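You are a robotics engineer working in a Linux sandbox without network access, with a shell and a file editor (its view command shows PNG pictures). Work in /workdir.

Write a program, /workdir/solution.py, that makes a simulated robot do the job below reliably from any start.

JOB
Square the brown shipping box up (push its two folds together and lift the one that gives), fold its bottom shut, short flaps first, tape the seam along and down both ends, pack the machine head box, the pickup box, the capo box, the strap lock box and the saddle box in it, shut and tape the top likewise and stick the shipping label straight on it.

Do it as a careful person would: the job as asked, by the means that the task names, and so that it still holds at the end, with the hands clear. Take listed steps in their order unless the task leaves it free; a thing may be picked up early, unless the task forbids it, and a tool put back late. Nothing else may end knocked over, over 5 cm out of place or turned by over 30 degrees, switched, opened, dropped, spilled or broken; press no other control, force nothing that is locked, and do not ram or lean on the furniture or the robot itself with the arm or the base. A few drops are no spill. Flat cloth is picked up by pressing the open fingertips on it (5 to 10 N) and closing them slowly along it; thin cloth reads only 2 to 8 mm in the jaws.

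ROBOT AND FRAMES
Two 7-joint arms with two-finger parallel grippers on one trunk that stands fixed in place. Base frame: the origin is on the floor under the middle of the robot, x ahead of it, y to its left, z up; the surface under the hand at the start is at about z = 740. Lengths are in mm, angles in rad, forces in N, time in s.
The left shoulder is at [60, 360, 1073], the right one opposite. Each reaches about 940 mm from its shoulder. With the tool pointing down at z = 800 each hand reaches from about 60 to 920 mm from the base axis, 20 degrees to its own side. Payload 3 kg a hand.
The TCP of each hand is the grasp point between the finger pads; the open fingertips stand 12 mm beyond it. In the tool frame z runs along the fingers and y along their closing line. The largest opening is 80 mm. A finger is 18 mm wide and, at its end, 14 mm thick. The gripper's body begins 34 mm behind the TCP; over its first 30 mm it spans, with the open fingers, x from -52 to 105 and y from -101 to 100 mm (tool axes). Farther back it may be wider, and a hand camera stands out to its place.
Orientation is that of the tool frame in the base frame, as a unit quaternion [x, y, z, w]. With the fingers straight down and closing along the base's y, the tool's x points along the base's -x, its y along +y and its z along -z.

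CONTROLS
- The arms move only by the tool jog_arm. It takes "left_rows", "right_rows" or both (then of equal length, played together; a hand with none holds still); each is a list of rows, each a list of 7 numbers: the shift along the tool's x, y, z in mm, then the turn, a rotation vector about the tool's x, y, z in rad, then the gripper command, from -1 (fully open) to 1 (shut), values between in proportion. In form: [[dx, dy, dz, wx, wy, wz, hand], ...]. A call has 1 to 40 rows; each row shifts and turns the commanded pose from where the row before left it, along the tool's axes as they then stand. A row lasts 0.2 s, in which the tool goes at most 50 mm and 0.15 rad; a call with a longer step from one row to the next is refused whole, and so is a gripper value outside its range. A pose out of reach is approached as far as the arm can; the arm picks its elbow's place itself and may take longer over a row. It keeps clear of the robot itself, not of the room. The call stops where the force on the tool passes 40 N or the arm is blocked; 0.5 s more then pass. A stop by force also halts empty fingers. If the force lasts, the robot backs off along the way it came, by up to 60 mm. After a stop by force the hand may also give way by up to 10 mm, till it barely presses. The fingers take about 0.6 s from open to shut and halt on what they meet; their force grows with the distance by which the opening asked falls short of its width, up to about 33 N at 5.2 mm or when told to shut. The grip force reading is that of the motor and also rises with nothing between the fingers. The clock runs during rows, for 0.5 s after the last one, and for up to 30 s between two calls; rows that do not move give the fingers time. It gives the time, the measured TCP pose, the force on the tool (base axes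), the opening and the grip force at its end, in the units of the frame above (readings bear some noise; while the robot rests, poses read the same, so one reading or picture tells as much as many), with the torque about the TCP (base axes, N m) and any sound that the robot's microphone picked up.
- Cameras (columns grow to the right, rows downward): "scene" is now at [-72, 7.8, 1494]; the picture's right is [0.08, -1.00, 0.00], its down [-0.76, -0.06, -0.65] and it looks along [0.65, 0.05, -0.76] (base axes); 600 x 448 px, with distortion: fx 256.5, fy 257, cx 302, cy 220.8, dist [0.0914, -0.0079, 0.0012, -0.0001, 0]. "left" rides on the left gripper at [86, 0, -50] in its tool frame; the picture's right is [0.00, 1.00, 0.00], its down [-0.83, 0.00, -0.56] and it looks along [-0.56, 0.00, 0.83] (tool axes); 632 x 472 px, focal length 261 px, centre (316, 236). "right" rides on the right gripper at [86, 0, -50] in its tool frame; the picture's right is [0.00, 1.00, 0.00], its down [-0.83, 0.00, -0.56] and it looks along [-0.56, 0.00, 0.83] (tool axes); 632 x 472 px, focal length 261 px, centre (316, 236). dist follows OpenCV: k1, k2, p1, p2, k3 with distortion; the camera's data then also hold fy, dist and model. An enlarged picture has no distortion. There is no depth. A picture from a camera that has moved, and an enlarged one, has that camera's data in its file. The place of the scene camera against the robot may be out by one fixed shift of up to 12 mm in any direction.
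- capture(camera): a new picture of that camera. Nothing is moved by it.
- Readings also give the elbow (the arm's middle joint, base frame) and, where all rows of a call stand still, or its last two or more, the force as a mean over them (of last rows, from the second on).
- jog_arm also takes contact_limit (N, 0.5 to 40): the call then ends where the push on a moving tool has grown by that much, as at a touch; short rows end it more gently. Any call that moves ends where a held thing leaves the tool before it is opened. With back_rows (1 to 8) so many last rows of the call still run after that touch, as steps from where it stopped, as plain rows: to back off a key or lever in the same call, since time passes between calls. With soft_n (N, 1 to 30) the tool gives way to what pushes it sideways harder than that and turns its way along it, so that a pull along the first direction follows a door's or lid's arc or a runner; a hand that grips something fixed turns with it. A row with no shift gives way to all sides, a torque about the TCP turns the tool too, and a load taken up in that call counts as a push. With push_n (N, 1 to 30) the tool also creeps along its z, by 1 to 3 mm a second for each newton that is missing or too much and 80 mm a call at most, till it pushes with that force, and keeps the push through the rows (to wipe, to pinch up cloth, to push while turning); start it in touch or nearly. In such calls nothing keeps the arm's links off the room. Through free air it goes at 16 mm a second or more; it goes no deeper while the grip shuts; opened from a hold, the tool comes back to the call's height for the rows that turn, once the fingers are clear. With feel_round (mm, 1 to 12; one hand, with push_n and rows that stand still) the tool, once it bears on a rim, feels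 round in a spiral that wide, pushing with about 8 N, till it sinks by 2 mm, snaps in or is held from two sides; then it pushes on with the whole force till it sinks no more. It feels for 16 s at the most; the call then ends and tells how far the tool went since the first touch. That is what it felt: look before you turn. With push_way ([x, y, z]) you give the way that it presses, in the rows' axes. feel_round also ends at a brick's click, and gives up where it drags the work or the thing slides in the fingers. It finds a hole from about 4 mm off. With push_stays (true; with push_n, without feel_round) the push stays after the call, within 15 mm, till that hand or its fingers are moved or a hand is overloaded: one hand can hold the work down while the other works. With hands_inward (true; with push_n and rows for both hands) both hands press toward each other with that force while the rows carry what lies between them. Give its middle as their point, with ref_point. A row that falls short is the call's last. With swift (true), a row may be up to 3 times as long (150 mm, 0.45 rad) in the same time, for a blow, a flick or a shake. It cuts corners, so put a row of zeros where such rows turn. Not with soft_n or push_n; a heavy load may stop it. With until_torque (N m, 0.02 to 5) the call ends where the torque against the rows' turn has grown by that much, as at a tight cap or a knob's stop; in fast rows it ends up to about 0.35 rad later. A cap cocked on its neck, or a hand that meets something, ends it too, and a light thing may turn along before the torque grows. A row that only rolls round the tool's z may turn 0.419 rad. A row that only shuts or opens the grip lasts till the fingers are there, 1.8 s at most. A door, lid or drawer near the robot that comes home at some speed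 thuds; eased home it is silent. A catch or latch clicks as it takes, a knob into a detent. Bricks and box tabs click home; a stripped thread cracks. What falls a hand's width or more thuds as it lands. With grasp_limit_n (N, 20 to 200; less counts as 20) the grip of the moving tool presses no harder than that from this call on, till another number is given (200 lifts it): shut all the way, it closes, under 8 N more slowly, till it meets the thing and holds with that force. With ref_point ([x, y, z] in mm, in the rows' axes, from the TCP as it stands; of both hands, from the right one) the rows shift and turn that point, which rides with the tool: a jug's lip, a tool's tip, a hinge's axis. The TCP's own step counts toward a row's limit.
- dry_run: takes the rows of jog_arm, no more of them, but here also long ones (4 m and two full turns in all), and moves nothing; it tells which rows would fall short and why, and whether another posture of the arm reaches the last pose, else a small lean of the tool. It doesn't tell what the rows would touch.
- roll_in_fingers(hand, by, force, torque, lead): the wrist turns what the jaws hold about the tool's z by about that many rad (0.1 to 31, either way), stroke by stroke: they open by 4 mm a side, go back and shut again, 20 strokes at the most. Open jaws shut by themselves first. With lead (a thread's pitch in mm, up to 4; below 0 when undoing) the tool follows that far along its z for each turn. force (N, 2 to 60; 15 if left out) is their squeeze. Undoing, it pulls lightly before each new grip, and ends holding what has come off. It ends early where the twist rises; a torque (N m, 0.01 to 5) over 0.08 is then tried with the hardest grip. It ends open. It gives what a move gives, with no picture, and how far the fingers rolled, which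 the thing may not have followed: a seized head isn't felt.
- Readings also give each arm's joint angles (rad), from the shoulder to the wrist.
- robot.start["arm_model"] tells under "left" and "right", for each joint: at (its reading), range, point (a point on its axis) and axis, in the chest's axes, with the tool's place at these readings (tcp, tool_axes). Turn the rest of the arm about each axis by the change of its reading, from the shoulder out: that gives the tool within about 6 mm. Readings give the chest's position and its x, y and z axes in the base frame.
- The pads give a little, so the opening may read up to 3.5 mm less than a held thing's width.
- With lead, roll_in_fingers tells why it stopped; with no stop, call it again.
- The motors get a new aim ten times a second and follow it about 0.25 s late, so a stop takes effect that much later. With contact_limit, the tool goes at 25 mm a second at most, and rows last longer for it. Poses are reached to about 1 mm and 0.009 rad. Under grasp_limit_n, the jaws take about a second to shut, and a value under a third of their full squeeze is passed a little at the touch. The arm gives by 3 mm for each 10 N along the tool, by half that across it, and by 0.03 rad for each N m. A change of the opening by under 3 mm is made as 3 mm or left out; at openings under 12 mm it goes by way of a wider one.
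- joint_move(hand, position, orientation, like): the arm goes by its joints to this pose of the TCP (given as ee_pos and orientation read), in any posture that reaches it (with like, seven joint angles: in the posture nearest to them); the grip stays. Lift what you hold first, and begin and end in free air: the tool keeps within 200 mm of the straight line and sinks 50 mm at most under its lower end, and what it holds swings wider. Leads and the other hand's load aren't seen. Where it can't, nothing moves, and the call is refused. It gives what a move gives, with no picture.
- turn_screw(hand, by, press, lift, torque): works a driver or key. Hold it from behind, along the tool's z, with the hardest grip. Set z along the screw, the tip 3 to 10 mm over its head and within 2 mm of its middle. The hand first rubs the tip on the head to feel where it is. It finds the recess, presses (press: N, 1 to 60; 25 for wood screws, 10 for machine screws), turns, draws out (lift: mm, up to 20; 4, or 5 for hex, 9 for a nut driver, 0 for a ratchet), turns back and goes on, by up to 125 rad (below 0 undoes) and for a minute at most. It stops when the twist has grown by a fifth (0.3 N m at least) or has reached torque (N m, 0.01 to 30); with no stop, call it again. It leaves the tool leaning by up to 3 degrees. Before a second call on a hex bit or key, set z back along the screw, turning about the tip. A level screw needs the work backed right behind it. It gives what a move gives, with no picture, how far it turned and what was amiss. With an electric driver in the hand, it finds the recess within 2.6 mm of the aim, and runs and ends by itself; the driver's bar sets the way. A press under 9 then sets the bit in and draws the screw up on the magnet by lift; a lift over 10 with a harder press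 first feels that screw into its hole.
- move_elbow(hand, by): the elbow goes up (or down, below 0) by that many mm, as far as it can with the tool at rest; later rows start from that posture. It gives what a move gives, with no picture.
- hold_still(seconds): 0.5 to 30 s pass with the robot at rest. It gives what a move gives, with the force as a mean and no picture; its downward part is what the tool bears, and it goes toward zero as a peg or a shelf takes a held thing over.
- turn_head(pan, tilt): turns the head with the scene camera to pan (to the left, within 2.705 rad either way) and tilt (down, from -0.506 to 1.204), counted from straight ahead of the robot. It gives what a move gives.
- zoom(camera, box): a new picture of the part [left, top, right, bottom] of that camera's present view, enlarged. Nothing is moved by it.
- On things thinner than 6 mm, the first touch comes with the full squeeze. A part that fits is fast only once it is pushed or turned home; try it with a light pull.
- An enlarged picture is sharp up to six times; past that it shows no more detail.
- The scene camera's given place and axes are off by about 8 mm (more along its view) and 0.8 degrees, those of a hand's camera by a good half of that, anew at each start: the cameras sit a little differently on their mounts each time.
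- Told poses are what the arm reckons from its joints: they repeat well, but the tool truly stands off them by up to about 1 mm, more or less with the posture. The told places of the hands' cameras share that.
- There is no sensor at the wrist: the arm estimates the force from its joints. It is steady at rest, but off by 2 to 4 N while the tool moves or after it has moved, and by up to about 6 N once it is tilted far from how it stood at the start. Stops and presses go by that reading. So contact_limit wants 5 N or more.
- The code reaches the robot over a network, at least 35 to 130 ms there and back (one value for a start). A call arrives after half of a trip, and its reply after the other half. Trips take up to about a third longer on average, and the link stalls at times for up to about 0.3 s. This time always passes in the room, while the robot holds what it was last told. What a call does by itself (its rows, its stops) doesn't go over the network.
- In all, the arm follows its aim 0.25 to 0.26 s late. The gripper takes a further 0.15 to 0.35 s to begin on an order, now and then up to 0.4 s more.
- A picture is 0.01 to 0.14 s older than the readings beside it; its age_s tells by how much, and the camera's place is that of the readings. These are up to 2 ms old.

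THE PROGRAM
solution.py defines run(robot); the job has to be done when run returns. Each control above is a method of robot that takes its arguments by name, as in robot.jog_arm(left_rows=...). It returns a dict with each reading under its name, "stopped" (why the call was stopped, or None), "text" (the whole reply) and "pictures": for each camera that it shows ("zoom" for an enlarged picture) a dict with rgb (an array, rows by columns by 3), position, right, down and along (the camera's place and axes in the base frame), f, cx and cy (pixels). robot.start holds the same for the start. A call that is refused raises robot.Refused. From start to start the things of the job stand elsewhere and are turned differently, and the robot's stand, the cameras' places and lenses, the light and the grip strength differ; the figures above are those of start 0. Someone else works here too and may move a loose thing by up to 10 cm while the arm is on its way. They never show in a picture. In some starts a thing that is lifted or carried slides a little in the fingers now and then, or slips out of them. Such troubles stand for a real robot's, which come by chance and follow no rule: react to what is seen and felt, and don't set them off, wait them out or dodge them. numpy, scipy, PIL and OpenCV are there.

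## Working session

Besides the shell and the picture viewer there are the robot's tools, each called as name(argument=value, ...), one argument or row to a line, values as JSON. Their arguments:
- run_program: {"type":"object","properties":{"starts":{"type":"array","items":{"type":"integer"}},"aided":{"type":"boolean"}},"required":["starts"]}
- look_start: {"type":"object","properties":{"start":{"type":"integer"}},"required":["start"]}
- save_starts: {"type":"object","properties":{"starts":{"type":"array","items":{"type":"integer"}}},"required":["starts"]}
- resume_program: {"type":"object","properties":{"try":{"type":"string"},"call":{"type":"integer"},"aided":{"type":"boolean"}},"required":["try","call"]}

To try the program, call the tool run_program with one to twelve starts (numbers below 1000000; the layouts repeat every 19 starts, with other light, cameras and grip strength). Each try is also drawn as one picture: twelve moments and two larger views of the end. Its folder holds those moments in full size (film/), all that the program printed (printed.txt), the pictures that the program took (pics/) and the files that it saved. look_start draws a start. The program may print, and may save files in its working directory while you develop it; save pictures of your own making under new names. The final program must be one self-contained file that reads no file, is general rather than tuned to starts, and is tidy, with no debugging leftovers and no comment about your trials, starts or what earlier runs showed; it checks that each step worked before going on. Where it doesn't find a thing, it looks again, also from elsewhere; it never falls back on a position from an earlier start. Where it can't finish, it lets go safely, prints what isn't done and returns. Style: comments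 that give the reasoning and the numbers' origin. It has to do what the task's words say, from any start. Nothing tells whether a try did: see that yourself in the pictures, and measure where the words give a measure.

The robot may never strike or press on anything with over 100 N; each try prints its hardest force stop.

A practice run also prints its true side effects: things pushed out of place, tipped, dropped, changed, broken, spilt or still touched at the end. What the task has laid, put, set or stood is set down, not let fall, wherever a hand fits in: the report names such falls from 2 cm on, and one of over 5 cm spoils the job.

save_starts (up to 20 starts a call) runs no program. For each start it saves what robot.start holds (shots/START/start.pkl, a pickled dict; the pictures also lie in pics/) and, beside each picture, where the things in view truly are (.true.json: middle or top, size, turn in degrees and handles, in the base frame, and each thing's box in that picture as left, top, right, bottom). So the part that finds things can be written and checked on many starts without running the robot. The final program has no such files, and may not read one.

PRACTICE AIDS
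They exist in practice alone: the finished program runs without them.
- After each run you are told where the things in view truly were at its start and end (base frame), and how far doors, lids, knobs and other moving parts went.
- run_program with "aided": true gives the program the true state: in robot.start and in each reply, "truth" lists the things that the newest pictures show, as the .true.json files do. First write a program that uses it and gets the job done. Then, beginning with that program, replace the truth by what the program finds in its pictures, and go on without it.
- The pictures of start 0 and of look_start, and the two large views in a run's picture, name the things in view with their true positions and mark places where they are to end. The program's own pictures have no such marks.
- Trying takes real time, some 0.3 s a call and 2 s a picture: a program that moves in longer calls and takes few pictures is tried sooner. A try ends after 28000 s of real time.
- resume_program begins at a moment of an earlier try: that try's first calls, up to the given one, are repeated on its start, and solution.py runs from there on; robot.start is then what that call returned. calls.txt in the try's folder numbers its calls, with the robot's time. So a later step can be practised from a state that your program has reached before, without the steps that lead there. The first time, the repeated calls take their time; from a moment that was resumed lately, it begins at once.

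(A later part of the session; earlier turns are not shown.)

```bash
cd /workdir && cat src/c_rig.py src/d_things.py
```

```text
# ---------------------------------------------------------------- driving the robot

ROW_STEP, ROW_TURN = 45.0, 0.14   # a little under the limits of a row
GENTLY = 3.5                      # the step at which a hand lands; at 12 the arm's swing alone strikes with 40 N
PARKED = {"left": np.array([0.1, -1.1, 0.0, 2.65, 0.0, 1.55, 0.1]),
          "right": np.array([-0.5, -1.1, 0.0, 2.65, 0.0, 1.55, -0.5])}


class Rig:
    """Moves the hands along poses in the base frame and keeps the latest readings."""

    def __init__(self, robot):
        self.robot, self.reply = robot, robot.start
        self.room = Room()
        self.planner = Planner(robot.start, self.room)
        # Rows count from the commanded pose, which under load is not the measured one.
        self.aim = {hand: self.pose(hand) for hand in HANDS}
        self.jaws = {hand: self.opening(hand) for hand in HANDS}
        self.heard = ""   # the sounds since a step last began to listen

    def pose(self, hand):
        return (np.array(self.reply[hand + "_ee_pos"], float),
                Rotation.from_quat(self.reply[hand + "_orientation"]).as_matrix())

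    def force(self, hand):
        return np.array(self.reply[hand + "_contact_force"], float)

    def opening(self, hand):
        return float(self.reply[hand + "_grip_width"])

    def joints(self):
        return {hand: np.array(self.reply[hand + "_joint angles"], float) for hand in HANDS}

    def play(self, rows, **options):
        """Plays rows {hand: rows}, 40 to a call; returns why it stopped, or None."""
        for i in range(0, len(next(iter(rows.values()))), 40):
            self.reply = self.robot.jog_arm(**{hand + "_rows": r[i:i + 40] for hand, r in rows.items()}, **options)
            self.heard += self.reply.get("heard", "")
            if self.reply["stopped"]:
                break
        return self.reply["stopped"]

    def move(self, paths, step=ROW_STEP, turn=ROW_TURN, last=None, jaws=None, may_stop=False, **options):
        """Takes the hands through waypoints {hand: poses}, opened to jaws {hand: mm}.

        step and turn are the most for one row, which lasts 0.2 s; last is the step on the last leg.
        """
        self.jaws.update(jaws or {})
        dense, _ = densify({hand: [self.aim[hand]] + p for hand, p in paths.items()}, step, turn, last)
        rows = {}
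        for hand, poses in dense.items():
            self.planner.guard(hand, self.joints()[hand], poses)
            grip = float(np.clip(1 - self.jaws[hand] / 40, -1, 1))
            rows[hand] = [[*map(float, a[1].T @ (b[0] - a[0])), *map(float, turn_between(a[1], b[1])), grip]
                          for a, b in zip([self.aim[hand]] + poses, poses)]
        stopped = self.play(rows, **options)
        for hand, poses in dense.items():
            off = np.linalg.norm(poses[-1][0] - self.pose(hand)[0])
            askew = np.linalg.norm(turn_between(poses[-1][1], self.pose(hand)[1]))
            if not stopped and (off > 20 or askew > 0.15):   # more than the arm gives under 40 N
                stopped = f"the {hand} hand fell short by {off:.0f} mm and {askew:.2f} rad"
        for hand, poses in dense.items():
            self.aim[hand] = self.pose(hand) if stopped else poses[-1]
            self.planner.arms[hand].opening = self.opening(hand)
        if stopped and not may_stop:
            raise Failed(stopped)
        return stopped

    def grip(self, jaws, **options):
        """Sets the openings {hand: mm} with the tools at rest, and waits for the fingers."""
        self.move({hand: [self.aim[hand]] * 3 for hand in jaws}, jaws=jaws, may_stop=True, **options)

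    def take(self, widths, squeeze=200):
        """Shuts the hands on things {hand: width}; tells whether each holds something that wide."""
        self.grip({hand: 0 for hand in widths}, grasp_limit_n=squeeze)
        return all(self.holds(hand, width) for hand, width in widths.items())

    def holds(self, hand, width):
        # The pads give by up to 3.5 mm; empty jaws read nothing.
        return max(width - 5, 0.6) < self.opening(hand) < width + 4

    def press(self, hand, way, force, most):
        """Edges a hand along a way until it pushes with that force; returns how far it went.

        The force is estimated from the joints and is only steady at rest, with an offset that depends
        on the last move. So it is read between steps, against its value after the first of them.
        """
        start, gone, idle, opening = self.aim[hand], 1.5, None, self.opening(hand)
        while gone <= most:
            self.move({hand: [shifted(start, gone * way)] * 5})
            idle = self.force(hand) if idle is None else idle
            missing = force - (idle - self.force(hand)) @ way
            if missing < 0.1 * force or self.opening(hand) > opening + 0.2:   # the jaws bear no more
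                return gone
            gone += float(np.clip(0.35 * missing, 1.5, 3.0))   # the arm gives by 0.3 mm or more for each N
        raise Failed(f"the {hand} hand met nothing to press on")

    def back_off(self, hand, holding):
        """Gets a hand clear of whatever it is at: an empty one opens and draws back, then it rises."""
        for stroke in range(6):
            if self.planner.clearance(hand, self.joints()[hand][None])[0] > ARM_GAP:
                break
            first = stroke == 0 and not holding
            with suppress(Failed):
                if first:
                    self.grip({hand: min(80, self.opening(hand) + 20)})
                way = -self.aim[hand][1][:, 2] if first else Z
                self.move({hand: [shifted(self.aim[hand], 45 * way)]}, step=15, may_stop=True)

    def leg(self, hand, q, pose=None, splits=2):
        """One joint move to the posture q; a move that the robot refuses is tried in halves."""
        p, R = pose or self.planner.arms[hand].pose(q)
        try:
            self.reply = self.robot.joint_move(hand=hand, position=p.tolist(), like=q.tolist(),
                                               orientation=Rotation.from_matrix(R).as_quat().tolist())
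        except self.robot.Refused:
            return (splits > 0 and self.leg(hand, (self.joints()[hand] + q) / 2, None, splits - 1)
                    and self.leg(hand, q, pose, splits - 1))
        self.aim[hand] = self.pose(hand) if self.reply["stopped"] else (p, R)
        if self.reply["stopped"]:
            raise Failed(self.reply["stopped"])
        return True

    def swing(self, hand, goal, pose=None):
        """Goes by the joints, through free air, into the posture goal, which reaches pose; tells whether it could."""
        for attempt in range(5):
            way = self.planner.way(hand, self.joints(), goal, direct=attempt == 0)
            if way is None:
                break
            chain = [self.joints()[hand]]
            for q in way:   # short legs, so that the robot's own way is the one that was checked
                chain += list(np.linspace(chain[-1], q, 2 + int(np.abs(q - chain[-1])[:6].max() / 1.0))[1:])
            if all(self.leg(hand, q, pose if q is chain[-1] else None) for q in chain[1:]):
                return True
        return False

    def swing_each(self, goals):
        """Takes the arms to their goals {hand: (posture, pose)}, in that order unless one is in the other's way.

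        Returns those that found no way.
        """
        waiting = list(goals)
        while hand := next((hand for hand in waiting if self.swing(hand, *goals[hand])), None):
            waiting.remove(hand)
        return waiting

    def parking(self, hands):
        """The goals that fold idle arms back over their own bases, out of the other's way and the head camera's."""
        return {hand: (PARKED[hand], None) for hand in hands if np.abs(self.joints()[hand] - PARKED[hand]).max() > 0.25}

    def park(self, hands=HANDS):
        if self.swing_each(self.parking(hands)):
            raise Failed("there is no free way for the arms")

    def select(self, plans, jaws, touch=(), stay=(), ample=0.3):
        """Of the plans {key: phases}, the first that has room to spare, else the roomiest: (reserve, key, postures).

        jaws are the openings that the plans begin with. Hands in stay keep their posture; an arm that
        has no part in a plan is taken as parked.
        """
        best = (-9, None, None)
        for key, phases in plans.items():
            now = {hand: q if hand in stay or hand in chain(phases) else PARKED[hand]
                   for hand, q in self.joints().items()}
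            for hand in HANDS:
                self.planner.arms[hand].opening = jaws.get(hand, self.opening(hand))
            start = {**{hand: poses[:1] for hand, poses in phases[0].items()},
                     **{hand: [self.aim[hand]] for hand in stay if hand in chain(phases)}}
            spare, postures = self.planner.choose([start, dict(phases[0]), *phases[1:]], now, touch, stay)
            if spare > best[0]:
                best = (spare, key, postures)
            if spare > ample:
                break
        for hand in HANDS:
            self.planner.arms[hand].opening = self.opening(hand)
        return best

    def unfit(self, phases):
        """The arms that cannot play a plan from the postures they are in; the left one, till it begins afresh."""
        afresh = next((k for k, phase in enumerate(phases) if k and isinstance(phase, Afresh)), None)
        paths = {hand: [self.aim[hand]] + [pose for phase in part for pose in phase.get(hand, [])]
                 for hand, part in zip(HANDS, (phases[:afresh], phases))}
        return [hand for hand, poses in paths.items() if poses[1:] and self.planner.arms[hand].follow(
            self.joints()[hand][None], densify({hand: poses}, 30, 0.12)[0][hand])[1] < -0.8]

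    def ready(self, plans, jaws, touch=(), stay=()):
        """Brings the hands to the start of the best plan, in postures that serve for all of it; returns its key."""
        for attempt in range(5):
            _, key, postures = self.select(plans, jaws, touch, stay)
            if postures is None or attempt == 4:
                raise Failed("no posture of the arms serves for the move")
            first, now = plans[key][0], self.joints()
            hands = [hand for hand in HANDS if hand in first and hand not in stay]
            if (self.planner.mutual(postures["left"][None], now["right"][None])
                    < self.planner.mutual(now["left"][None], postures["right"][None])):
                hands.reverse()   # the arm whose goal is not in the other's way goes first
            goals = {**self.parking(hand for hand in HANDS if hand not in (*stay, *chain(plans[key]))),
                     **{hand: (postures[hand], first[hand][0]) for hand in hands}}
            amiss = self.swing_each(goals) or self.unfit(plans[key])
            if not amiss:
                break
            for hand in amiss:
                self.planner.arms[hand].shunned = np.vstack([self.planner.arms[hand].shunned, postures[hand]])
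        change = {hand: width for hand, width in jaws.items()
                  if hand in hands and abs(width - self.jaws[hand]) > 1}
        if change:
            self.grip(change)
        return key


# ---------------------------------------------------------------- the things and their measures

# The carton, measured in close pictures. Its creases lie on the inner faces. Its frame stands on the
# bench under its middle, x along the seam. The short flaps' creases are one board lower than the long ones'.
BOARD, FLAP, WALL = 3.6, 86.0, 101.0
HALF_LONG, HALF_SHORT = 115.0, 86.0
BOTTOM_RIM = FLAP + WALL   # height of the long flaps' creases while it stands bottom up, on its top flaps
TOP_RIM = BOARD + WALL     # and once it stands on its shut bottom
# Fold angles of the two short and the two long flaps at one end: upright, taped down, and sprung back.
OPEN, SHUT, AJAR = (0, 0, 0, 0), (90, 90, 90, 90), (87, 87, 42, 42)
FLAT = 2.4                 # the angle between its walls as it lies at first
CARTON, TAPE_GUN, SHIPPING_LABEL, FEEDER, LEAFLET, BENCH = "carton", "tape gun", "label", "feeder", "leaflet", "bench"

# The blue mat on the bench, about its middle. A wall runs along its left edge and one along its back,
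# a wooden rim along its front, and loose guitar parts lie to its right.
MAT_HALF = np.array([384.0, 495.0])
MAT = [Solid((0, 0, -0.1), (*MAT_HALF, 0.1), "mat"),
       Solid((-MAT_HALF[0] - 100, 0, -1), (100, 700, 0.5), "brown", vague=True),
       Solid((0, MAT_HALF[1] + 18, 150), (MAT_HALF[0], 10, 150), "white", vague=True),
       Solid((MAT_HALF[0] + 50, 0, 500), (50, 900, 500)), Solid((0, -MAT_HALF[1] - 245, 25), (MAT_HALF[0], 200, 25))]

# The small boxes in the order of the task: length, width, height and colour.
GOODS = {"machine head box": (110, 50, 38, "green"), "pickup box": (96, 48, 36, "blue"),
         "capo box": (90, 40, 28, "red"), "strap lock box": (70, 42, 30, "yellow"),
         "saddle box": (80, 44, 25, "purple")}

# The tape gun lies on its side. Its frame: the middle of the roller, x from the handle to the nose, z up.
ROLLER, GUN_HALF = 12.0, 29.0
BLADE = np.array([-10.5, 25.5, 0.0])
GUN = [Solid((-105.5, 59.5, 0), (54, 54, 24), "orange brown", round=True),
       Solid((-105.5, 59.5, 0), (38, 38, 24.5), "red", round=True),
       Solid((-229.5, 33, 0), (64.3, 9.7, 14.5), "red"),
       Solid((0, 0, 0), (ROLLER, ROLLER, 25), "black", round=True, vague=True),
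       Solid((-85, 30, -22), (85, 35, 7))]

# The label lies on its feeder. Its frame: its middle, x from the end that juts out to the other one.
# It bends at every quarter of its length; the first bend is at the feeder's edge.
LABEL_HALF, STRIP, FEEDER_HEIGHT = np.array([57.0, 46.0]), 28.5, 75.0
LABEL = [Solid((0, 0, 0), (*LABEL_HALF, 0.2), "white"),
         Solid((30, 0, -FEEDER_HEIGHT / 2 - 1), (53.5, 59, FEEDER_HEIGHT / 2 - 1), "black")]

# The leaflet is an A3 board that leans back on a prop. Its frame: the middle of its foot, y to the back.
# It is white before a white wall: only its lowest part stands out, against the mat before it and beside it.
LEANING = rot(X, -27)
LEAFLET_BOARD = [Solid(LEANING @ [0, 2, 35], (210, 2, 35), "white", LEANING),
                 Solid(LEANING @ [0, 2, 183.5], (210, 2, 113.5), "white", LEANING, vague=True),
                 Solid(LEANING @ [0, 22, 190], (218, 28, 115), None, LEANING),
                 Solid((0, -14, 0), (210, 8, 0.1), "mat", vague=True),
                 *[Solid((x, 40, 0), (10, 40, 0.1), "mat", vague=True) for x in (-235, 235)]]


def goods_solids(name):
    length, width, height, colour = GOODS[name]
    return [Solid((0, 0, height / 2), (length / 2, width / 2, height / 2), colour + " white grey")]   # white in shadow is grey


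def carton_solids(shear=90.0, upper=OPEN, lower=OPEN):
    """The carton's twelve boards about its middle, z along its walls; shear is the angle between those."""
    across = rot(Z, shear) @ X
    solids = []
    for along, half, to_wall, high, kind in ((across, HALF_SHORT, HALF_LONG * X, WALL / 2 - BOARD, 0),
                                             (X, HALF_LONG, HALF_SHORT * across, WALL / 2, 1)):
        for k, side in enumerate((-1, 1), 2 * kind):
            out = np.cross(Z, along) * side * (1 if kind else -1)
            middle = side * to_wall
            solids.append(Solid(middle + BOARD / 2 * out, (half, BOARD / 2, high), "brown", frame(Z, along)))
            for end, angle in ((1, upper[k]), (-1, lower[k])):
                way = end * cos(angle) * Z - sin(angle) * out
                face = cos(angle) * out + end * sin(angle) * Z
                solids.append(Solid(middle + end * high * Z + FLAP / 2 * way + BOARD / 2 * face,
                                    (half - BOARD, BOARD / 2, FLAP / 2), "brown", frame(way, along)))
    return solids


def moved(solids, pose):
    return [Solid(place(pose, s.pose[0]), s.half, s.colour, pose[1] @ s.pose[1], s.round, s.vague) for s in solids]


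def lying_carton(shear):
    """The carton on a long wall. The frame is under the left fold's middle, x towards the right fold."""
    middle = np.array([HALF_LONG + HALF_SHORT * cos(shear), 0, BOARD + HALF_SHORT * sin(shear)])
    solids = moved(carton_solids(shear), (middle, rot(X, 90)))
    for solid in solids[3:9]:   # the two lower walls, with their flaps, lie in the upper ones' black shadow
        solid.vague = shear < 12
    return solids


def standing_carton(rim, shear=90.0, upper=OPEN):
    """The carton on one end: on its open top flaps, or on its shut bottom."""
    return moved(carton_solids(shear, upper, OPEN if rim == BOTTOM_RIM else SHUT), spot((rim - WALL / 2) * Z))


# What is sought on the bench, the large things first, and by how much each may be turned. The flat
# carton lies with its folds to the left and the right; a small box is the same when turned half round.
THINGS = {CARTON: (lying_carton(FLAT), 45), LEAFLET: (LEAFLET_BOARD, 22), TAPE_GUN: (GUN, 180),
          SHIPPING_LABEL: (LABEL, 180), **{name: (goods_solids(name), 90) for name in GOODS}}
```

```bash
cd /workdir && cat src/b_arm.py | sed -n 1,387p
```

```text
# ---------------------------------------------------------------- the arms' model and posture planning

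# The hand in tool axes. The fingertips are 12 beyond the TCP and 18 wide; the body is a bar of
# 38 x 200; a block sits on its -x side, and the camera on a stalk on its +x side.
TIP, FINGER_HALF_WIDTH, FINGER_THICK = 12.0, 9.0, 14.0
HAND_BALLS = ([(0, y, z, 25) for y in (-80, -48, -16, 16, 48, 80) for z in (-57, -86)]
              + [(-36, 0, -56, 22), (-36, 0, -76, 22), (93, 0, -64, 21), (58, 0, -79, 12)])
JOINT_MARGIN = 0.12   # rad; nearer to a limit the controller leaves the least-motion rule
ARM_GAP = 15.0        # what the arms are to keep from the room and from each other


class Arm:
    """Kinematics of one arm for many postures at once, and its shape as a set of balls."""

    def __init__(self, model, chest):
        self.at = np.array(model["at"])
        self.low, self.high = np.array(model["range"]).T
        self.points = np.array(model["point"]) + chest
        self.axes = np.array([unit(a) for a in model["axis"]])
        self.tool = (np.array(model["tcp"]) + chest,
                     Rotation.from_matrix(np.array(model["tool_axes"]).T).as_matrix())
        self.cross = np.array([np.cross(np.eye(3), a) for a in self.axes])
        shoulder, upper, elbow, wrist = self.points[[0, 2, 3, 4]]
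        fore = self.axes[4] * np.sign(self.axes[4] @ (wrist - elbow))
        links = [(0, shoulder - 150 * Z, 75), (0, shoulder - 270 * Z, 90),
                 (1, shoulder + 0.45 * (upper - shoulder), 65), (2, shoulder + 0.8 * (upper - shoulder), 65),
                 (3, wrist - 300 * fore, 65), (4, wrist - 215 * fore, 62), (5, wrist, 51),
                 (5, place(self.tool, [0, 0, -232]), 52), (5, place(self.tool, [0, 0, -185]), 50),
                 (6, place(self.tool, [0, 0, -135]), 47)]
        for side in (-1, 1):   # the joints' drums, and the forearm's bridge, taken on both sides
            links += [(1, shoulder + 70 * side * self.axes[1], 66), (2, elbow + 55 * side * self.axes[3], 60),
                      (4, wrist - 125 * fore + 60 * side * self.axes[5], 48),
                      (4, wrist + 70 * side * self.axes[5], 51), (6, place(self.tool, [0, 68 * side, -130]), 26)]
        self.links = sorted(links, key=lambda ball: ball[0])
        self.opening = 80.0
        self.load = []   # balls (x, y, z, radius in tool axes) round what the hand holds
        self.served = self.at[None]   # postures that have served for a plan; some are too rare to be drawn twice
        self.shunned = np.zeros((0, 7))   # and those that have not

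    def frames(self, Q):
        """Each link's motion from the model's posture, as turns (n, 7, 3, 3) and shifts (n, 7, 3)."""
        angle = (Q - self.at)[..., None, None]
        own = np.eye(3) + np.sin(angle) * self.cross + (1 - np.cos(angle)) * (self.cross @ self.cross)
        own_shift = self.points - np.einsum("njab,jb->nja", own, self.points)
        turns, shifts = own.copy(), own_shift.copy()
        for j in range(1, 7):
            turns[:, j] = turns[:, j - 1] @ own[:, j]
            shifts[:, j] = shifts[:, j - 1] + np.einsum("nab,nb->na", turns[:, j - 1], own_shift[:, j])
        return turns, shifts

    def pose(self, q):
        turns, shifts = self.frames(np.asarray(q)[None])
        return compose((shifts[0, 6], turns[0, 6]), self.tool)

    def step_to(self, Q, pose, damping=1e-5):
        """One least-motion step of the postures Q towards a pose; also how far off they were, and J times its transpose."""
        turns, shifts = self.frames(Q)
        p, R = turns[:, 6] @ self.tool[0] + shifts[:, 6], turns[:, 6] @ self.tool[1]
        axes = np.einsum("njab,jb->nja", turns, self.axes)
        points = np.einsum("njab,jb->nja", turns, self.points) + shifts
        Jt = np.concatenate([np.cross(axes, p[:, None] - points) / 1000, axes], axis=2)
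        error = np.hstack([(pose[0] - p) / 1000, Rotation.from_matrix(pose[1] @ R.transpose(0, 2, 1)).as_rotvec()])
        square = Jt.transpose(0, 2, 1) @ Jt
        dq = (Jt @ np.linalg.solve(square + damping * np.eye(6), error[..., None]))[..., 0]
        dq *= np.minimum(1, 0.5 / (np.abs(dq).max(axis=1, keepdims=True) + 1e-9))
        return Q + dq, np.linalg.norm(error, axis=1), square

    def postures(self, pose, near, rng):
        """A spread of postures that reach a pose: random ones drawn to it, then their neighbours."""
        Q = np.vstack([near, self.served[np.argsort(self.step_to(self.served, pose)[1])[:12]],
                       near + rng.normal(0, 0.5, (30, 7)), rng.uniform(self.low, self.high, (220, 7))])
        for rounds in (35, 12):
            for _ in range(rounds):
                Q, off, _ = self.step_to(np.clip(Q, self.low + JOINT_MARGIN, self.high - JOINT_MARGIN), pose, 1e-3)
            Q = Q[(off < 2e-3) & np.all(np.abs(Q[:, None] - self.shunned).max(axis=2) > 0.25, axis=1)]
            Q = Q[~np.tril(np.abs(Q[:, None] - Q).max(axis=2) < 0.1, -1).any(axis=1)]
            if rounds == 12 or not len(Q):
                return Q
            Q = np.vstack([Q] + [Q + rng.normal(0, 0.35, Q.shape) for _ in range(4)])

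    def follow(self, Q, poses):
        """The postures (n, t, 7) in which the controller would take the tool through the poses.

        Also gives each one's reserve: under 0 it nears a joint's limit, or a singular posture, at which the
        least difference sends the arm another way; at -1 it meets them.
        """
        track, reserve = [], np.full(len(Q), 9.0)
        for pose in poses:
            before = Q
            for _ in range(3):
                Q, off, square = self.step_to(Q, pose)
            ease = np.sqrt(np.abs(np.linalg.eigvalsh(square)[:, 0]))   # the tool's least speed for 1 rad/s of the joints
            margin = np.minimum(Q - self.low, self.high - Q).min(axis=1)
            reserve = np.minimum.reduce([reserve, margin / JOINT_MARGIN - 1, (2e-3 - off) * 2e3,
                                         (0.42 - np.abs(Q - before).max(axis=1)) * 8, (Q[:, 3] - 0.6) * 4,
                                         ease / 0.04 - 1])
            track.append(Q)
        return np.stack(track, axis=1), reserve

    def fickleness(self, tracks, poses):
        """By how much (rad) the tracks change if the path is 7 mm off; near a singular posture they may fork."""
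        offs = np.repeat(7 * np.vstack([np.eye(3), -np.eye(3)]), len(tracks), axis=0)
        others, _ = self.follow(np.tile(tracks[:, 0], (6, 1)), [(p + offs, R) for p, R in poses])
        return np.abs(others.reshape(6, *tracks.shape) - tracks).max(axis=(0, 2, 3))

    def balls(self, Q, loaded=True):
        """Centres (n, k, 3), radii and link numbers of the balls; 7 is the hand, 8 its fingers and load."""
        fingers = [(0, side * (self.opening / 2 + out), z, radius)
                   for side in (-1, 1) for out, z, radius in ((7, 2, 11), (12, -20, 14))]
        rows = (self.links + [(7, place(self.tool, b[:3]), b[3]) for b in HAND_BALLS]
                + [(8, place(self.tool, b[:3]), b[3]) for b in fingers + self.load * loaded])
        link = np.array([row[0] for row in rows])
        turns, shifts = self.frames(Q)
        own = np.minimum(link, 6)
        centres = np.einsum("nkab,kb->nka", turns[:, own], np.array([row[1] for row in rows])) + shifts[:, own]
        return centres, np.array([row[2] for row in rows], float), link


def ball_gap(a, ra, b, rb):
    """The least gap between two sets of balls, for each of n moments."""
    square = ((a * a).sum(-1)[:, :, None] + (b * b).sum(-1)[:, None] - 2 * a @ b.transpose(0, 2, 1))
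    return (np.sqrt(np.maximum(square, 0)) - ra[:, None] - rb).min(axis=(1, 2))


CORNERS = np.array([(i, j, k) for i in (-1, 1) for j in (-1, 1) for k in (-1, 1)], float)


class Solid:
    """A part of a thing: a block, or with round=True a cylinder about its z. Sizes are halves.

    A vague part helps to find the thing by its colour, but its outline is not measured.
    """

    def __init__(self, centre, half, colour=None, turn=np.eye(3), round=False, vague=False):
        self.pose, self.half = (np.asarray(centre, float), turn), np.asarray(half, float)
        self.colour, self.round, self.vague = colour, round, vague or not colour
        self.corners = place(self.pose, CORNERS * self.half)

    def gaps(self, points):
        out = np.abs(local(self.pose, points))
        if self.round:
            out = np.stack([np.hypot(out[..., 0], out[..., 1]), out[..., 2]], axis=-1) - self.half[1:]
        else:
            out = out - self.half
        return np.linalg.norm(np.maximum(out, 0), axis=-1) + np.minimum(out.max(-1), 0)

    def hits(self, eye, rays):
        """How far along rays from the eye it is met; infinite where it is missed."""
        eye, rays = local(self.pose, eye), rays @ self.pose[1] + 1e-12
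        faces = np.stack([-self.half - eye, self.half - eye])[:, None] / rays
        near, far = faces.min(axis=0).max(axis=1), faces.max(axis=0).min(axis=1)
        if self.round:
            square = (rays[:, :2] ** 2).sum(axis=1)
            middle = -rays[:, :2] @ eye[:2] / square
            chord = np.sqrt(np.maximum(middle ** 2 + (self.half[0] ** 2 - eye[:2] @ eye[:2]) / square, 0))
            near, far = np.maximum(near, middle - chord), np.minimum(far, middle + chord)
        return np.where((near < far) & (near > 0), near, np.inf)

    def edges(self, spacing):
        """Points along its edges in its own frame, and the edges' directions there."""
        if self.round:
            angles = steps(0, 360, math.degrees(spacing / self.half[0]))[1:]
            rows = [(np.array([cos(a), sin(a), end]) * self.half, (-sin(a), cos(a), 0))
                    for a in angles for end in (-1, 1)]
        else:
            counts = np.round(2 * self.half / spacing).astype(int)
            rows = [(np.insert(corner, axis, (2 * i + 1) / n - 1) * self.half, np.eye(3)[axis])
                    for axis, n in enumerate(counts) for i in range(n) for corner in CORNERS[:4, 1:]]
        return np.array(rows).reshape(-1, 2, 3).transpose(1, 0, 2)


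def corners(pose, solids):
    return place(pose, np.vstack([solid.corners for solid in solids]))


# The head and its mast as a hand's camera sees them, with the 25 mm that the robot itself keeps from them.
HEAD = [Solid((-176, 0, 1130), (45, 45, 390), round=True), Solid((-120, 0, 1505), (75, 110, 45))]


class Room:
    """What the arms must keep clear of: the robot's head, the bench's top, the wall at the left, and the things."""

    def __init__(self):
        self.wall = (np.array([0.0, 520.0, 0.0]), -Y)   # a point and the normal; cautious until it is seen
        self.front = (np.array([450.0, 0.0, 0.0]), X)   # the bench's near edge, likewise
        self.things = {}                               # name: (pose, solids)

    def bound(self, mat, half):
        self.wall = (place(mat, (half[1] + 8) * Y), -mat[1][:, 1])
        self.front = (place(mat, -(half[0] + 15) * X), mat[1][:, 0])

    def gaps(self, centres, radii, skip=()):
        """How far balls are from all that; beyond 100 it does not matter."""
        gap, behind = (centres - self.wall[0]) @ self.wall[1], centres[..., 0] < 100
        gap[behind] = np.minimum.reduce([gap[behind]] + [solid.gaps(centres[behind]) for solid in HEAD])
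        if "bench" not in skip:
            gap = np.minimum(gap, centres[..., 2] - TABLE)
        for name, (pose, solids) in self.things.items():
            if name not in skip:
                points, hull = local(pose, centres), corners(ORIGIN, solids)
                near = np.all((points > hull.min(axis=0) - 100) & (points < hull.max(axis=0) + 100), axis=-1)
                if near.any():
                    gap[near] = np.minimum.reduce([gap[near]] + [solid.gaps(points[near]) for solid in solids])
        return gap - radii

    def inside(self, point):
        """How far a point is from the bench's near edge."""
        return (point - self.front[0]) @ self.front[1]

    def space(self, pose, half, skip=()):
        """How far a footprint of that half length and width would be from the things."""
        points = place(pose, [(x, y, 20) for x in steps(-half[0], half[0], 25) for y in steps(-half[1], half[1], 25)])
        return self.gaps(points, 0, [BENCH, *skip]).min()

    @contextmanager
    def supposing(self, changes):
        """For trying plans out: the room with things {name: (pose, solids)} put elsewhere, or with None away."""
        actual = dict(self.things)
        self.things.update(changes)
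        for name in [name for name, thing in changes.items() if thing is None]:
            del self.things[name]
        try:
            yield
        finally:
            self.things.clear()
            self.things.update(actual)


class Planner:
    """Picks postures for tool paths, and finds free ways from one posture to another."""

    def __init__(self, start, room):
        chest = np.array(start["chest position"])
        self.arms = {hand: Arm(start["arm_model"][hand], chest) for hand in HANDS}
        self.room = room
        self.rng = np.random.default_rng(0)

    def clearance(self, hand, Q, touch=None):
        """How far the postures Q keep from the room and from the arm's own base and upper arm.

        With touch (names of things) the hand is at work on them, along a path that the step
        itself lays out: the hand is not held off those things, nor the fingers off the bench.
        """
        centres, radii, link = self.arms[hand].balls(Q)

        def from_room(links, skip=()):
            mine = np.isin(link, links)
            return self.room.gaps(centres[:, mine], radii[mine], skip).min(axis=1)

        def from_own(links, others):
            mine, theirs = np.isin(link, links), np.isin(link, others)
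            return ball_gap(centres[:, mine], radii[mine], centres[:, theirs], radii[theirs])

        gaps = [from_own([5, 6, 7, 8], [0, 1]), from_own([7, 8], [2, 3])]
        if touch is None:
            return np.minimum.reduce(gaps + [from_room(range(2, 9))])
        # At work the places of hand and wrist are known exactly, and the hand's balls are generous by a few mm.
        near = np.minimum.reduce([from_room([4, 5, 6]) - 5, from_room([7], touch), from_room([8], [*touch, "bench"])])
        return np.minimum.reduce(gaps + [from_room([2, 3]), from_room([4, 5, 6], touch), ARM_GAP + 2 * near])

    def shape(self, hand, Q, at_work=False):
        """An arm's balls as (centres, radii); at work the hands may come nearer to each other, as to the room."""
        centres, radii, link = self.arms[hand].balls(Q)
        return centres, radii - at_work * ARM_GAP / 2 * (link >= 7)

    def mutual(self, left, right):
        return ball_gap(*self.shape("left", left), *self.shape("right", right))

    def guard(self, hand, now, poses):
        """Refuses a move that would take the arm's links into the wall, the bench or the head.

        At a joint's limit the controller swings the elbow in a way that cannot be foreseen.
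        """
        arm = self.arms[hand]
        track = np.vstack([now, arm.follow(now[None], poses)[0][0]])
        margins = np.minimum(track - arm.low, arm.high - track).min(axis=1)
        if margins.min() < min(0.02, margins[0] - 0.01):
            raise Failed(f"the {hand} arm would meet a joint's limit")
        centres, radii, link = arm.balls(track)
        links = (link >= 2) & (link < 7)
        gaps = self.room.gaps(centres[:, links], radii[links], self.room.things).min(axis=1)
        if gaps.min() < min(0, gaps[0] - 2):
            raise Failed(f"the {hand} arm would touch the wall, the bench or the head")

    def tracks(self, hand, poses, now, touch, stay=False):
        """The usable ways to play the poses as (worth, reserve, track), best first; with stay, from now alone."""
        arm = self.arms[hand]
        Q = now[None] if stay else arm.postures(poses[0], now, self.rng)
        tracks, reserve = arm.follow(Q, poses) if len(Q) else (Q, np.zeros(0))
        tracks, reserve = tracks[reserve > -0.5], reserve[reserve > -0.5]
        if not len(tracks):
            return []
        room = self.clearance(hand, tracks.reshape(-1, 7), touch).reshape(len(tracks), -1).min(axis=1)
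        reserve = np.minimum(np.minimum(reserve, room / ARM_GAP - 1), 1.5)
        way = 0.08 * np.abs(tracks[:, 0] - now).sum(axis=1)
        tracks, reserve, way = (values[np.argsort(way - reserve)[:40]] for values in (tracks, reserve, way))
        if not stay:
            reserve = np.minimum(reserve, 2 - arm.fickleness(tracks, poses) / 0.2)
        return [(reserve[i] - way[i], reserve[i], tracks[i]) for i in np.argsort(way - reserve) if reserve[i] > -0.5]

    def choose(self, phases, now, touch, stay=()):
        """The postures in which to begin a plan: (reserve, {hand: posture}), or (-9, None)."""
        dense, legs = densify({hand: [p[0]] + p for hand, p in chain(phases).items()}, 30, 0.12)
        firsts = np.cumsum([1] + [len(next(iter(phase.values()))) for phase in phases])
        cuts = [firsts[k] for k, phase in enumerate(phases) if k and isinstance(phase, Afresh)]
        spans = [slice(a, b) for a, b in zip([0, *(np.searchsorted(legs, cuts, "right") - 1)],
                                             [*np.searchsorted(legs, cuts), len(legs)])]

        def options(hand, span):
            found = [(9, 9, np.tile(now[hand], (span.stop - span.start, 1)))]
            if hand in dense:
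                found = self.tracks(hand, dense[hand][span], now[hand], touch, hand in stay and span.start == 0)
            return [(*option, self.shape(hand, option[2], True)) for option in found]

        rights = options("right", slice(0, len(legs)))
        lefts = [options("left", span) for span in spans if rights]
        best = (-99, -9, None)
        for worth_r, spare_r, right, (centres, radii) in rights:
            partners = []
            for span, choices in zip(spans, lefts):
                partners.append((-99, -9, None))
                for worth_l, spare_l, left, shape in choices:
                    if min(worth_l, worth_r) > max(best[0], partners[-1][0]):
                        spare = min(spare_l, spare_r, ball_gap(*shape, centres[span], radii).min() / ARM_GAP - 1)
                        worth = spare + min(worth_l - spare_l, worth_r - spare_r)
                        if spare > -0.5 and worth > partners[-1][0]:
                            partners[-1] = (worth, spare, left[0])
            worth, spare = (min(partner[k] for partner in partners) for k in (0, 1))
            if worth > best[0]:
                best = (worth, spare, {"left": [partner[2] for partner in partners], "right": [right[0]]})
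        if best[2] is None:
            return -9, None
        for hand in dense:
            self.arms[hand].served = np.vstack([self.arms[hand].served, *best[2][hand]])
        return best[1], {hand: postures[0] for hand, postures in best[2].items()}

    def way(self, hand, now, goal, direct=True):
        """Joint waypoints from the present posture to the goal, clear of everything, or None."""
        arm, other = self.arms[hand], now["left" if hand == "right" else "right"]

        def gaps(Q):
            pair = (Q, other[None]) if hand == "left" else (other[None], Q)
            return np.minimum(self.clearance(hand, Q), self.mutual(*pair))

        ends = np.array([now[hand], goal])
        end_gaps = gaps(ends) - 3

        def free(a, b):
            # Near its ends the way may be as tight as they are; elsewhere it keeps a wide berth.
            Q = np.linspace(a, b, 2 + int(np.abs(b - a).sum() / 0.06))
            need = (end_gaps + 40 * np.abs(Q[:, None] - ends).max(axis=2)).min(axis=1)
            return bool(np.all(gaps(Q) >= np.minimum(need, 2 * ARM_GAP)))

        if direct and free(*ends):
            return [goal]
        trees = [([ends[0]], [-1]), ([ends[1]], [-1])]
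        for k in range(2500):   # two trees of free postures grow until they see each other
            (nodes, parents), (far_nodes, far_parents) = trees[k % 2], trees[1 - k % 2]
            aim = ends[0] + (ends[1] - ends[0]) * self.rng.random() + self.rng.normal(0, 0.4 + k / 1500, 7)
            aim = np.clip(aim, arm.low + JOINT_MARGIN, arm.high - JOINT_MARGIN)
            i = int(np.argmin(np.linalg.norm(np.array(nodes) - aim, axis=1)))
            new = nodes[i] + (aim - nodes[i]) * min(1, self.rng.choice([0.2, 0.8]) / np.linalg.norm(aim - nodes[i]))
            if not free(nodes[i], new):
                continue
            nodes.append(new)
            parents.append(i)
            j = int(np.argmin(np.linalg.norm(np.array(far_nodes) - new, axis=1)))
            if free(new, far_nodes[j]):
                halves = [self.branch(nodes, parents, len(nodes) - 1), self.branch(far_nodes, far_parents, j)]
                chain = halves[k % 2][::-1] + halves[1 - k % 2]
                short, i = [], 0
                while i < len(chain) - 1:
                    i = next(j for j in range(len(chain) - 1 - (i == 0), i, -1)
                             if j == i + 1 or free(chain[i], chain[j]))
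                    short.append(chain[i])
                return short
        return None

    @staticmethod
    def branch(nodes, parents, i):
        chain = []
        while i >= 0:
            chain.append(nodes[i])
            i = parents[i]
        return chain
```

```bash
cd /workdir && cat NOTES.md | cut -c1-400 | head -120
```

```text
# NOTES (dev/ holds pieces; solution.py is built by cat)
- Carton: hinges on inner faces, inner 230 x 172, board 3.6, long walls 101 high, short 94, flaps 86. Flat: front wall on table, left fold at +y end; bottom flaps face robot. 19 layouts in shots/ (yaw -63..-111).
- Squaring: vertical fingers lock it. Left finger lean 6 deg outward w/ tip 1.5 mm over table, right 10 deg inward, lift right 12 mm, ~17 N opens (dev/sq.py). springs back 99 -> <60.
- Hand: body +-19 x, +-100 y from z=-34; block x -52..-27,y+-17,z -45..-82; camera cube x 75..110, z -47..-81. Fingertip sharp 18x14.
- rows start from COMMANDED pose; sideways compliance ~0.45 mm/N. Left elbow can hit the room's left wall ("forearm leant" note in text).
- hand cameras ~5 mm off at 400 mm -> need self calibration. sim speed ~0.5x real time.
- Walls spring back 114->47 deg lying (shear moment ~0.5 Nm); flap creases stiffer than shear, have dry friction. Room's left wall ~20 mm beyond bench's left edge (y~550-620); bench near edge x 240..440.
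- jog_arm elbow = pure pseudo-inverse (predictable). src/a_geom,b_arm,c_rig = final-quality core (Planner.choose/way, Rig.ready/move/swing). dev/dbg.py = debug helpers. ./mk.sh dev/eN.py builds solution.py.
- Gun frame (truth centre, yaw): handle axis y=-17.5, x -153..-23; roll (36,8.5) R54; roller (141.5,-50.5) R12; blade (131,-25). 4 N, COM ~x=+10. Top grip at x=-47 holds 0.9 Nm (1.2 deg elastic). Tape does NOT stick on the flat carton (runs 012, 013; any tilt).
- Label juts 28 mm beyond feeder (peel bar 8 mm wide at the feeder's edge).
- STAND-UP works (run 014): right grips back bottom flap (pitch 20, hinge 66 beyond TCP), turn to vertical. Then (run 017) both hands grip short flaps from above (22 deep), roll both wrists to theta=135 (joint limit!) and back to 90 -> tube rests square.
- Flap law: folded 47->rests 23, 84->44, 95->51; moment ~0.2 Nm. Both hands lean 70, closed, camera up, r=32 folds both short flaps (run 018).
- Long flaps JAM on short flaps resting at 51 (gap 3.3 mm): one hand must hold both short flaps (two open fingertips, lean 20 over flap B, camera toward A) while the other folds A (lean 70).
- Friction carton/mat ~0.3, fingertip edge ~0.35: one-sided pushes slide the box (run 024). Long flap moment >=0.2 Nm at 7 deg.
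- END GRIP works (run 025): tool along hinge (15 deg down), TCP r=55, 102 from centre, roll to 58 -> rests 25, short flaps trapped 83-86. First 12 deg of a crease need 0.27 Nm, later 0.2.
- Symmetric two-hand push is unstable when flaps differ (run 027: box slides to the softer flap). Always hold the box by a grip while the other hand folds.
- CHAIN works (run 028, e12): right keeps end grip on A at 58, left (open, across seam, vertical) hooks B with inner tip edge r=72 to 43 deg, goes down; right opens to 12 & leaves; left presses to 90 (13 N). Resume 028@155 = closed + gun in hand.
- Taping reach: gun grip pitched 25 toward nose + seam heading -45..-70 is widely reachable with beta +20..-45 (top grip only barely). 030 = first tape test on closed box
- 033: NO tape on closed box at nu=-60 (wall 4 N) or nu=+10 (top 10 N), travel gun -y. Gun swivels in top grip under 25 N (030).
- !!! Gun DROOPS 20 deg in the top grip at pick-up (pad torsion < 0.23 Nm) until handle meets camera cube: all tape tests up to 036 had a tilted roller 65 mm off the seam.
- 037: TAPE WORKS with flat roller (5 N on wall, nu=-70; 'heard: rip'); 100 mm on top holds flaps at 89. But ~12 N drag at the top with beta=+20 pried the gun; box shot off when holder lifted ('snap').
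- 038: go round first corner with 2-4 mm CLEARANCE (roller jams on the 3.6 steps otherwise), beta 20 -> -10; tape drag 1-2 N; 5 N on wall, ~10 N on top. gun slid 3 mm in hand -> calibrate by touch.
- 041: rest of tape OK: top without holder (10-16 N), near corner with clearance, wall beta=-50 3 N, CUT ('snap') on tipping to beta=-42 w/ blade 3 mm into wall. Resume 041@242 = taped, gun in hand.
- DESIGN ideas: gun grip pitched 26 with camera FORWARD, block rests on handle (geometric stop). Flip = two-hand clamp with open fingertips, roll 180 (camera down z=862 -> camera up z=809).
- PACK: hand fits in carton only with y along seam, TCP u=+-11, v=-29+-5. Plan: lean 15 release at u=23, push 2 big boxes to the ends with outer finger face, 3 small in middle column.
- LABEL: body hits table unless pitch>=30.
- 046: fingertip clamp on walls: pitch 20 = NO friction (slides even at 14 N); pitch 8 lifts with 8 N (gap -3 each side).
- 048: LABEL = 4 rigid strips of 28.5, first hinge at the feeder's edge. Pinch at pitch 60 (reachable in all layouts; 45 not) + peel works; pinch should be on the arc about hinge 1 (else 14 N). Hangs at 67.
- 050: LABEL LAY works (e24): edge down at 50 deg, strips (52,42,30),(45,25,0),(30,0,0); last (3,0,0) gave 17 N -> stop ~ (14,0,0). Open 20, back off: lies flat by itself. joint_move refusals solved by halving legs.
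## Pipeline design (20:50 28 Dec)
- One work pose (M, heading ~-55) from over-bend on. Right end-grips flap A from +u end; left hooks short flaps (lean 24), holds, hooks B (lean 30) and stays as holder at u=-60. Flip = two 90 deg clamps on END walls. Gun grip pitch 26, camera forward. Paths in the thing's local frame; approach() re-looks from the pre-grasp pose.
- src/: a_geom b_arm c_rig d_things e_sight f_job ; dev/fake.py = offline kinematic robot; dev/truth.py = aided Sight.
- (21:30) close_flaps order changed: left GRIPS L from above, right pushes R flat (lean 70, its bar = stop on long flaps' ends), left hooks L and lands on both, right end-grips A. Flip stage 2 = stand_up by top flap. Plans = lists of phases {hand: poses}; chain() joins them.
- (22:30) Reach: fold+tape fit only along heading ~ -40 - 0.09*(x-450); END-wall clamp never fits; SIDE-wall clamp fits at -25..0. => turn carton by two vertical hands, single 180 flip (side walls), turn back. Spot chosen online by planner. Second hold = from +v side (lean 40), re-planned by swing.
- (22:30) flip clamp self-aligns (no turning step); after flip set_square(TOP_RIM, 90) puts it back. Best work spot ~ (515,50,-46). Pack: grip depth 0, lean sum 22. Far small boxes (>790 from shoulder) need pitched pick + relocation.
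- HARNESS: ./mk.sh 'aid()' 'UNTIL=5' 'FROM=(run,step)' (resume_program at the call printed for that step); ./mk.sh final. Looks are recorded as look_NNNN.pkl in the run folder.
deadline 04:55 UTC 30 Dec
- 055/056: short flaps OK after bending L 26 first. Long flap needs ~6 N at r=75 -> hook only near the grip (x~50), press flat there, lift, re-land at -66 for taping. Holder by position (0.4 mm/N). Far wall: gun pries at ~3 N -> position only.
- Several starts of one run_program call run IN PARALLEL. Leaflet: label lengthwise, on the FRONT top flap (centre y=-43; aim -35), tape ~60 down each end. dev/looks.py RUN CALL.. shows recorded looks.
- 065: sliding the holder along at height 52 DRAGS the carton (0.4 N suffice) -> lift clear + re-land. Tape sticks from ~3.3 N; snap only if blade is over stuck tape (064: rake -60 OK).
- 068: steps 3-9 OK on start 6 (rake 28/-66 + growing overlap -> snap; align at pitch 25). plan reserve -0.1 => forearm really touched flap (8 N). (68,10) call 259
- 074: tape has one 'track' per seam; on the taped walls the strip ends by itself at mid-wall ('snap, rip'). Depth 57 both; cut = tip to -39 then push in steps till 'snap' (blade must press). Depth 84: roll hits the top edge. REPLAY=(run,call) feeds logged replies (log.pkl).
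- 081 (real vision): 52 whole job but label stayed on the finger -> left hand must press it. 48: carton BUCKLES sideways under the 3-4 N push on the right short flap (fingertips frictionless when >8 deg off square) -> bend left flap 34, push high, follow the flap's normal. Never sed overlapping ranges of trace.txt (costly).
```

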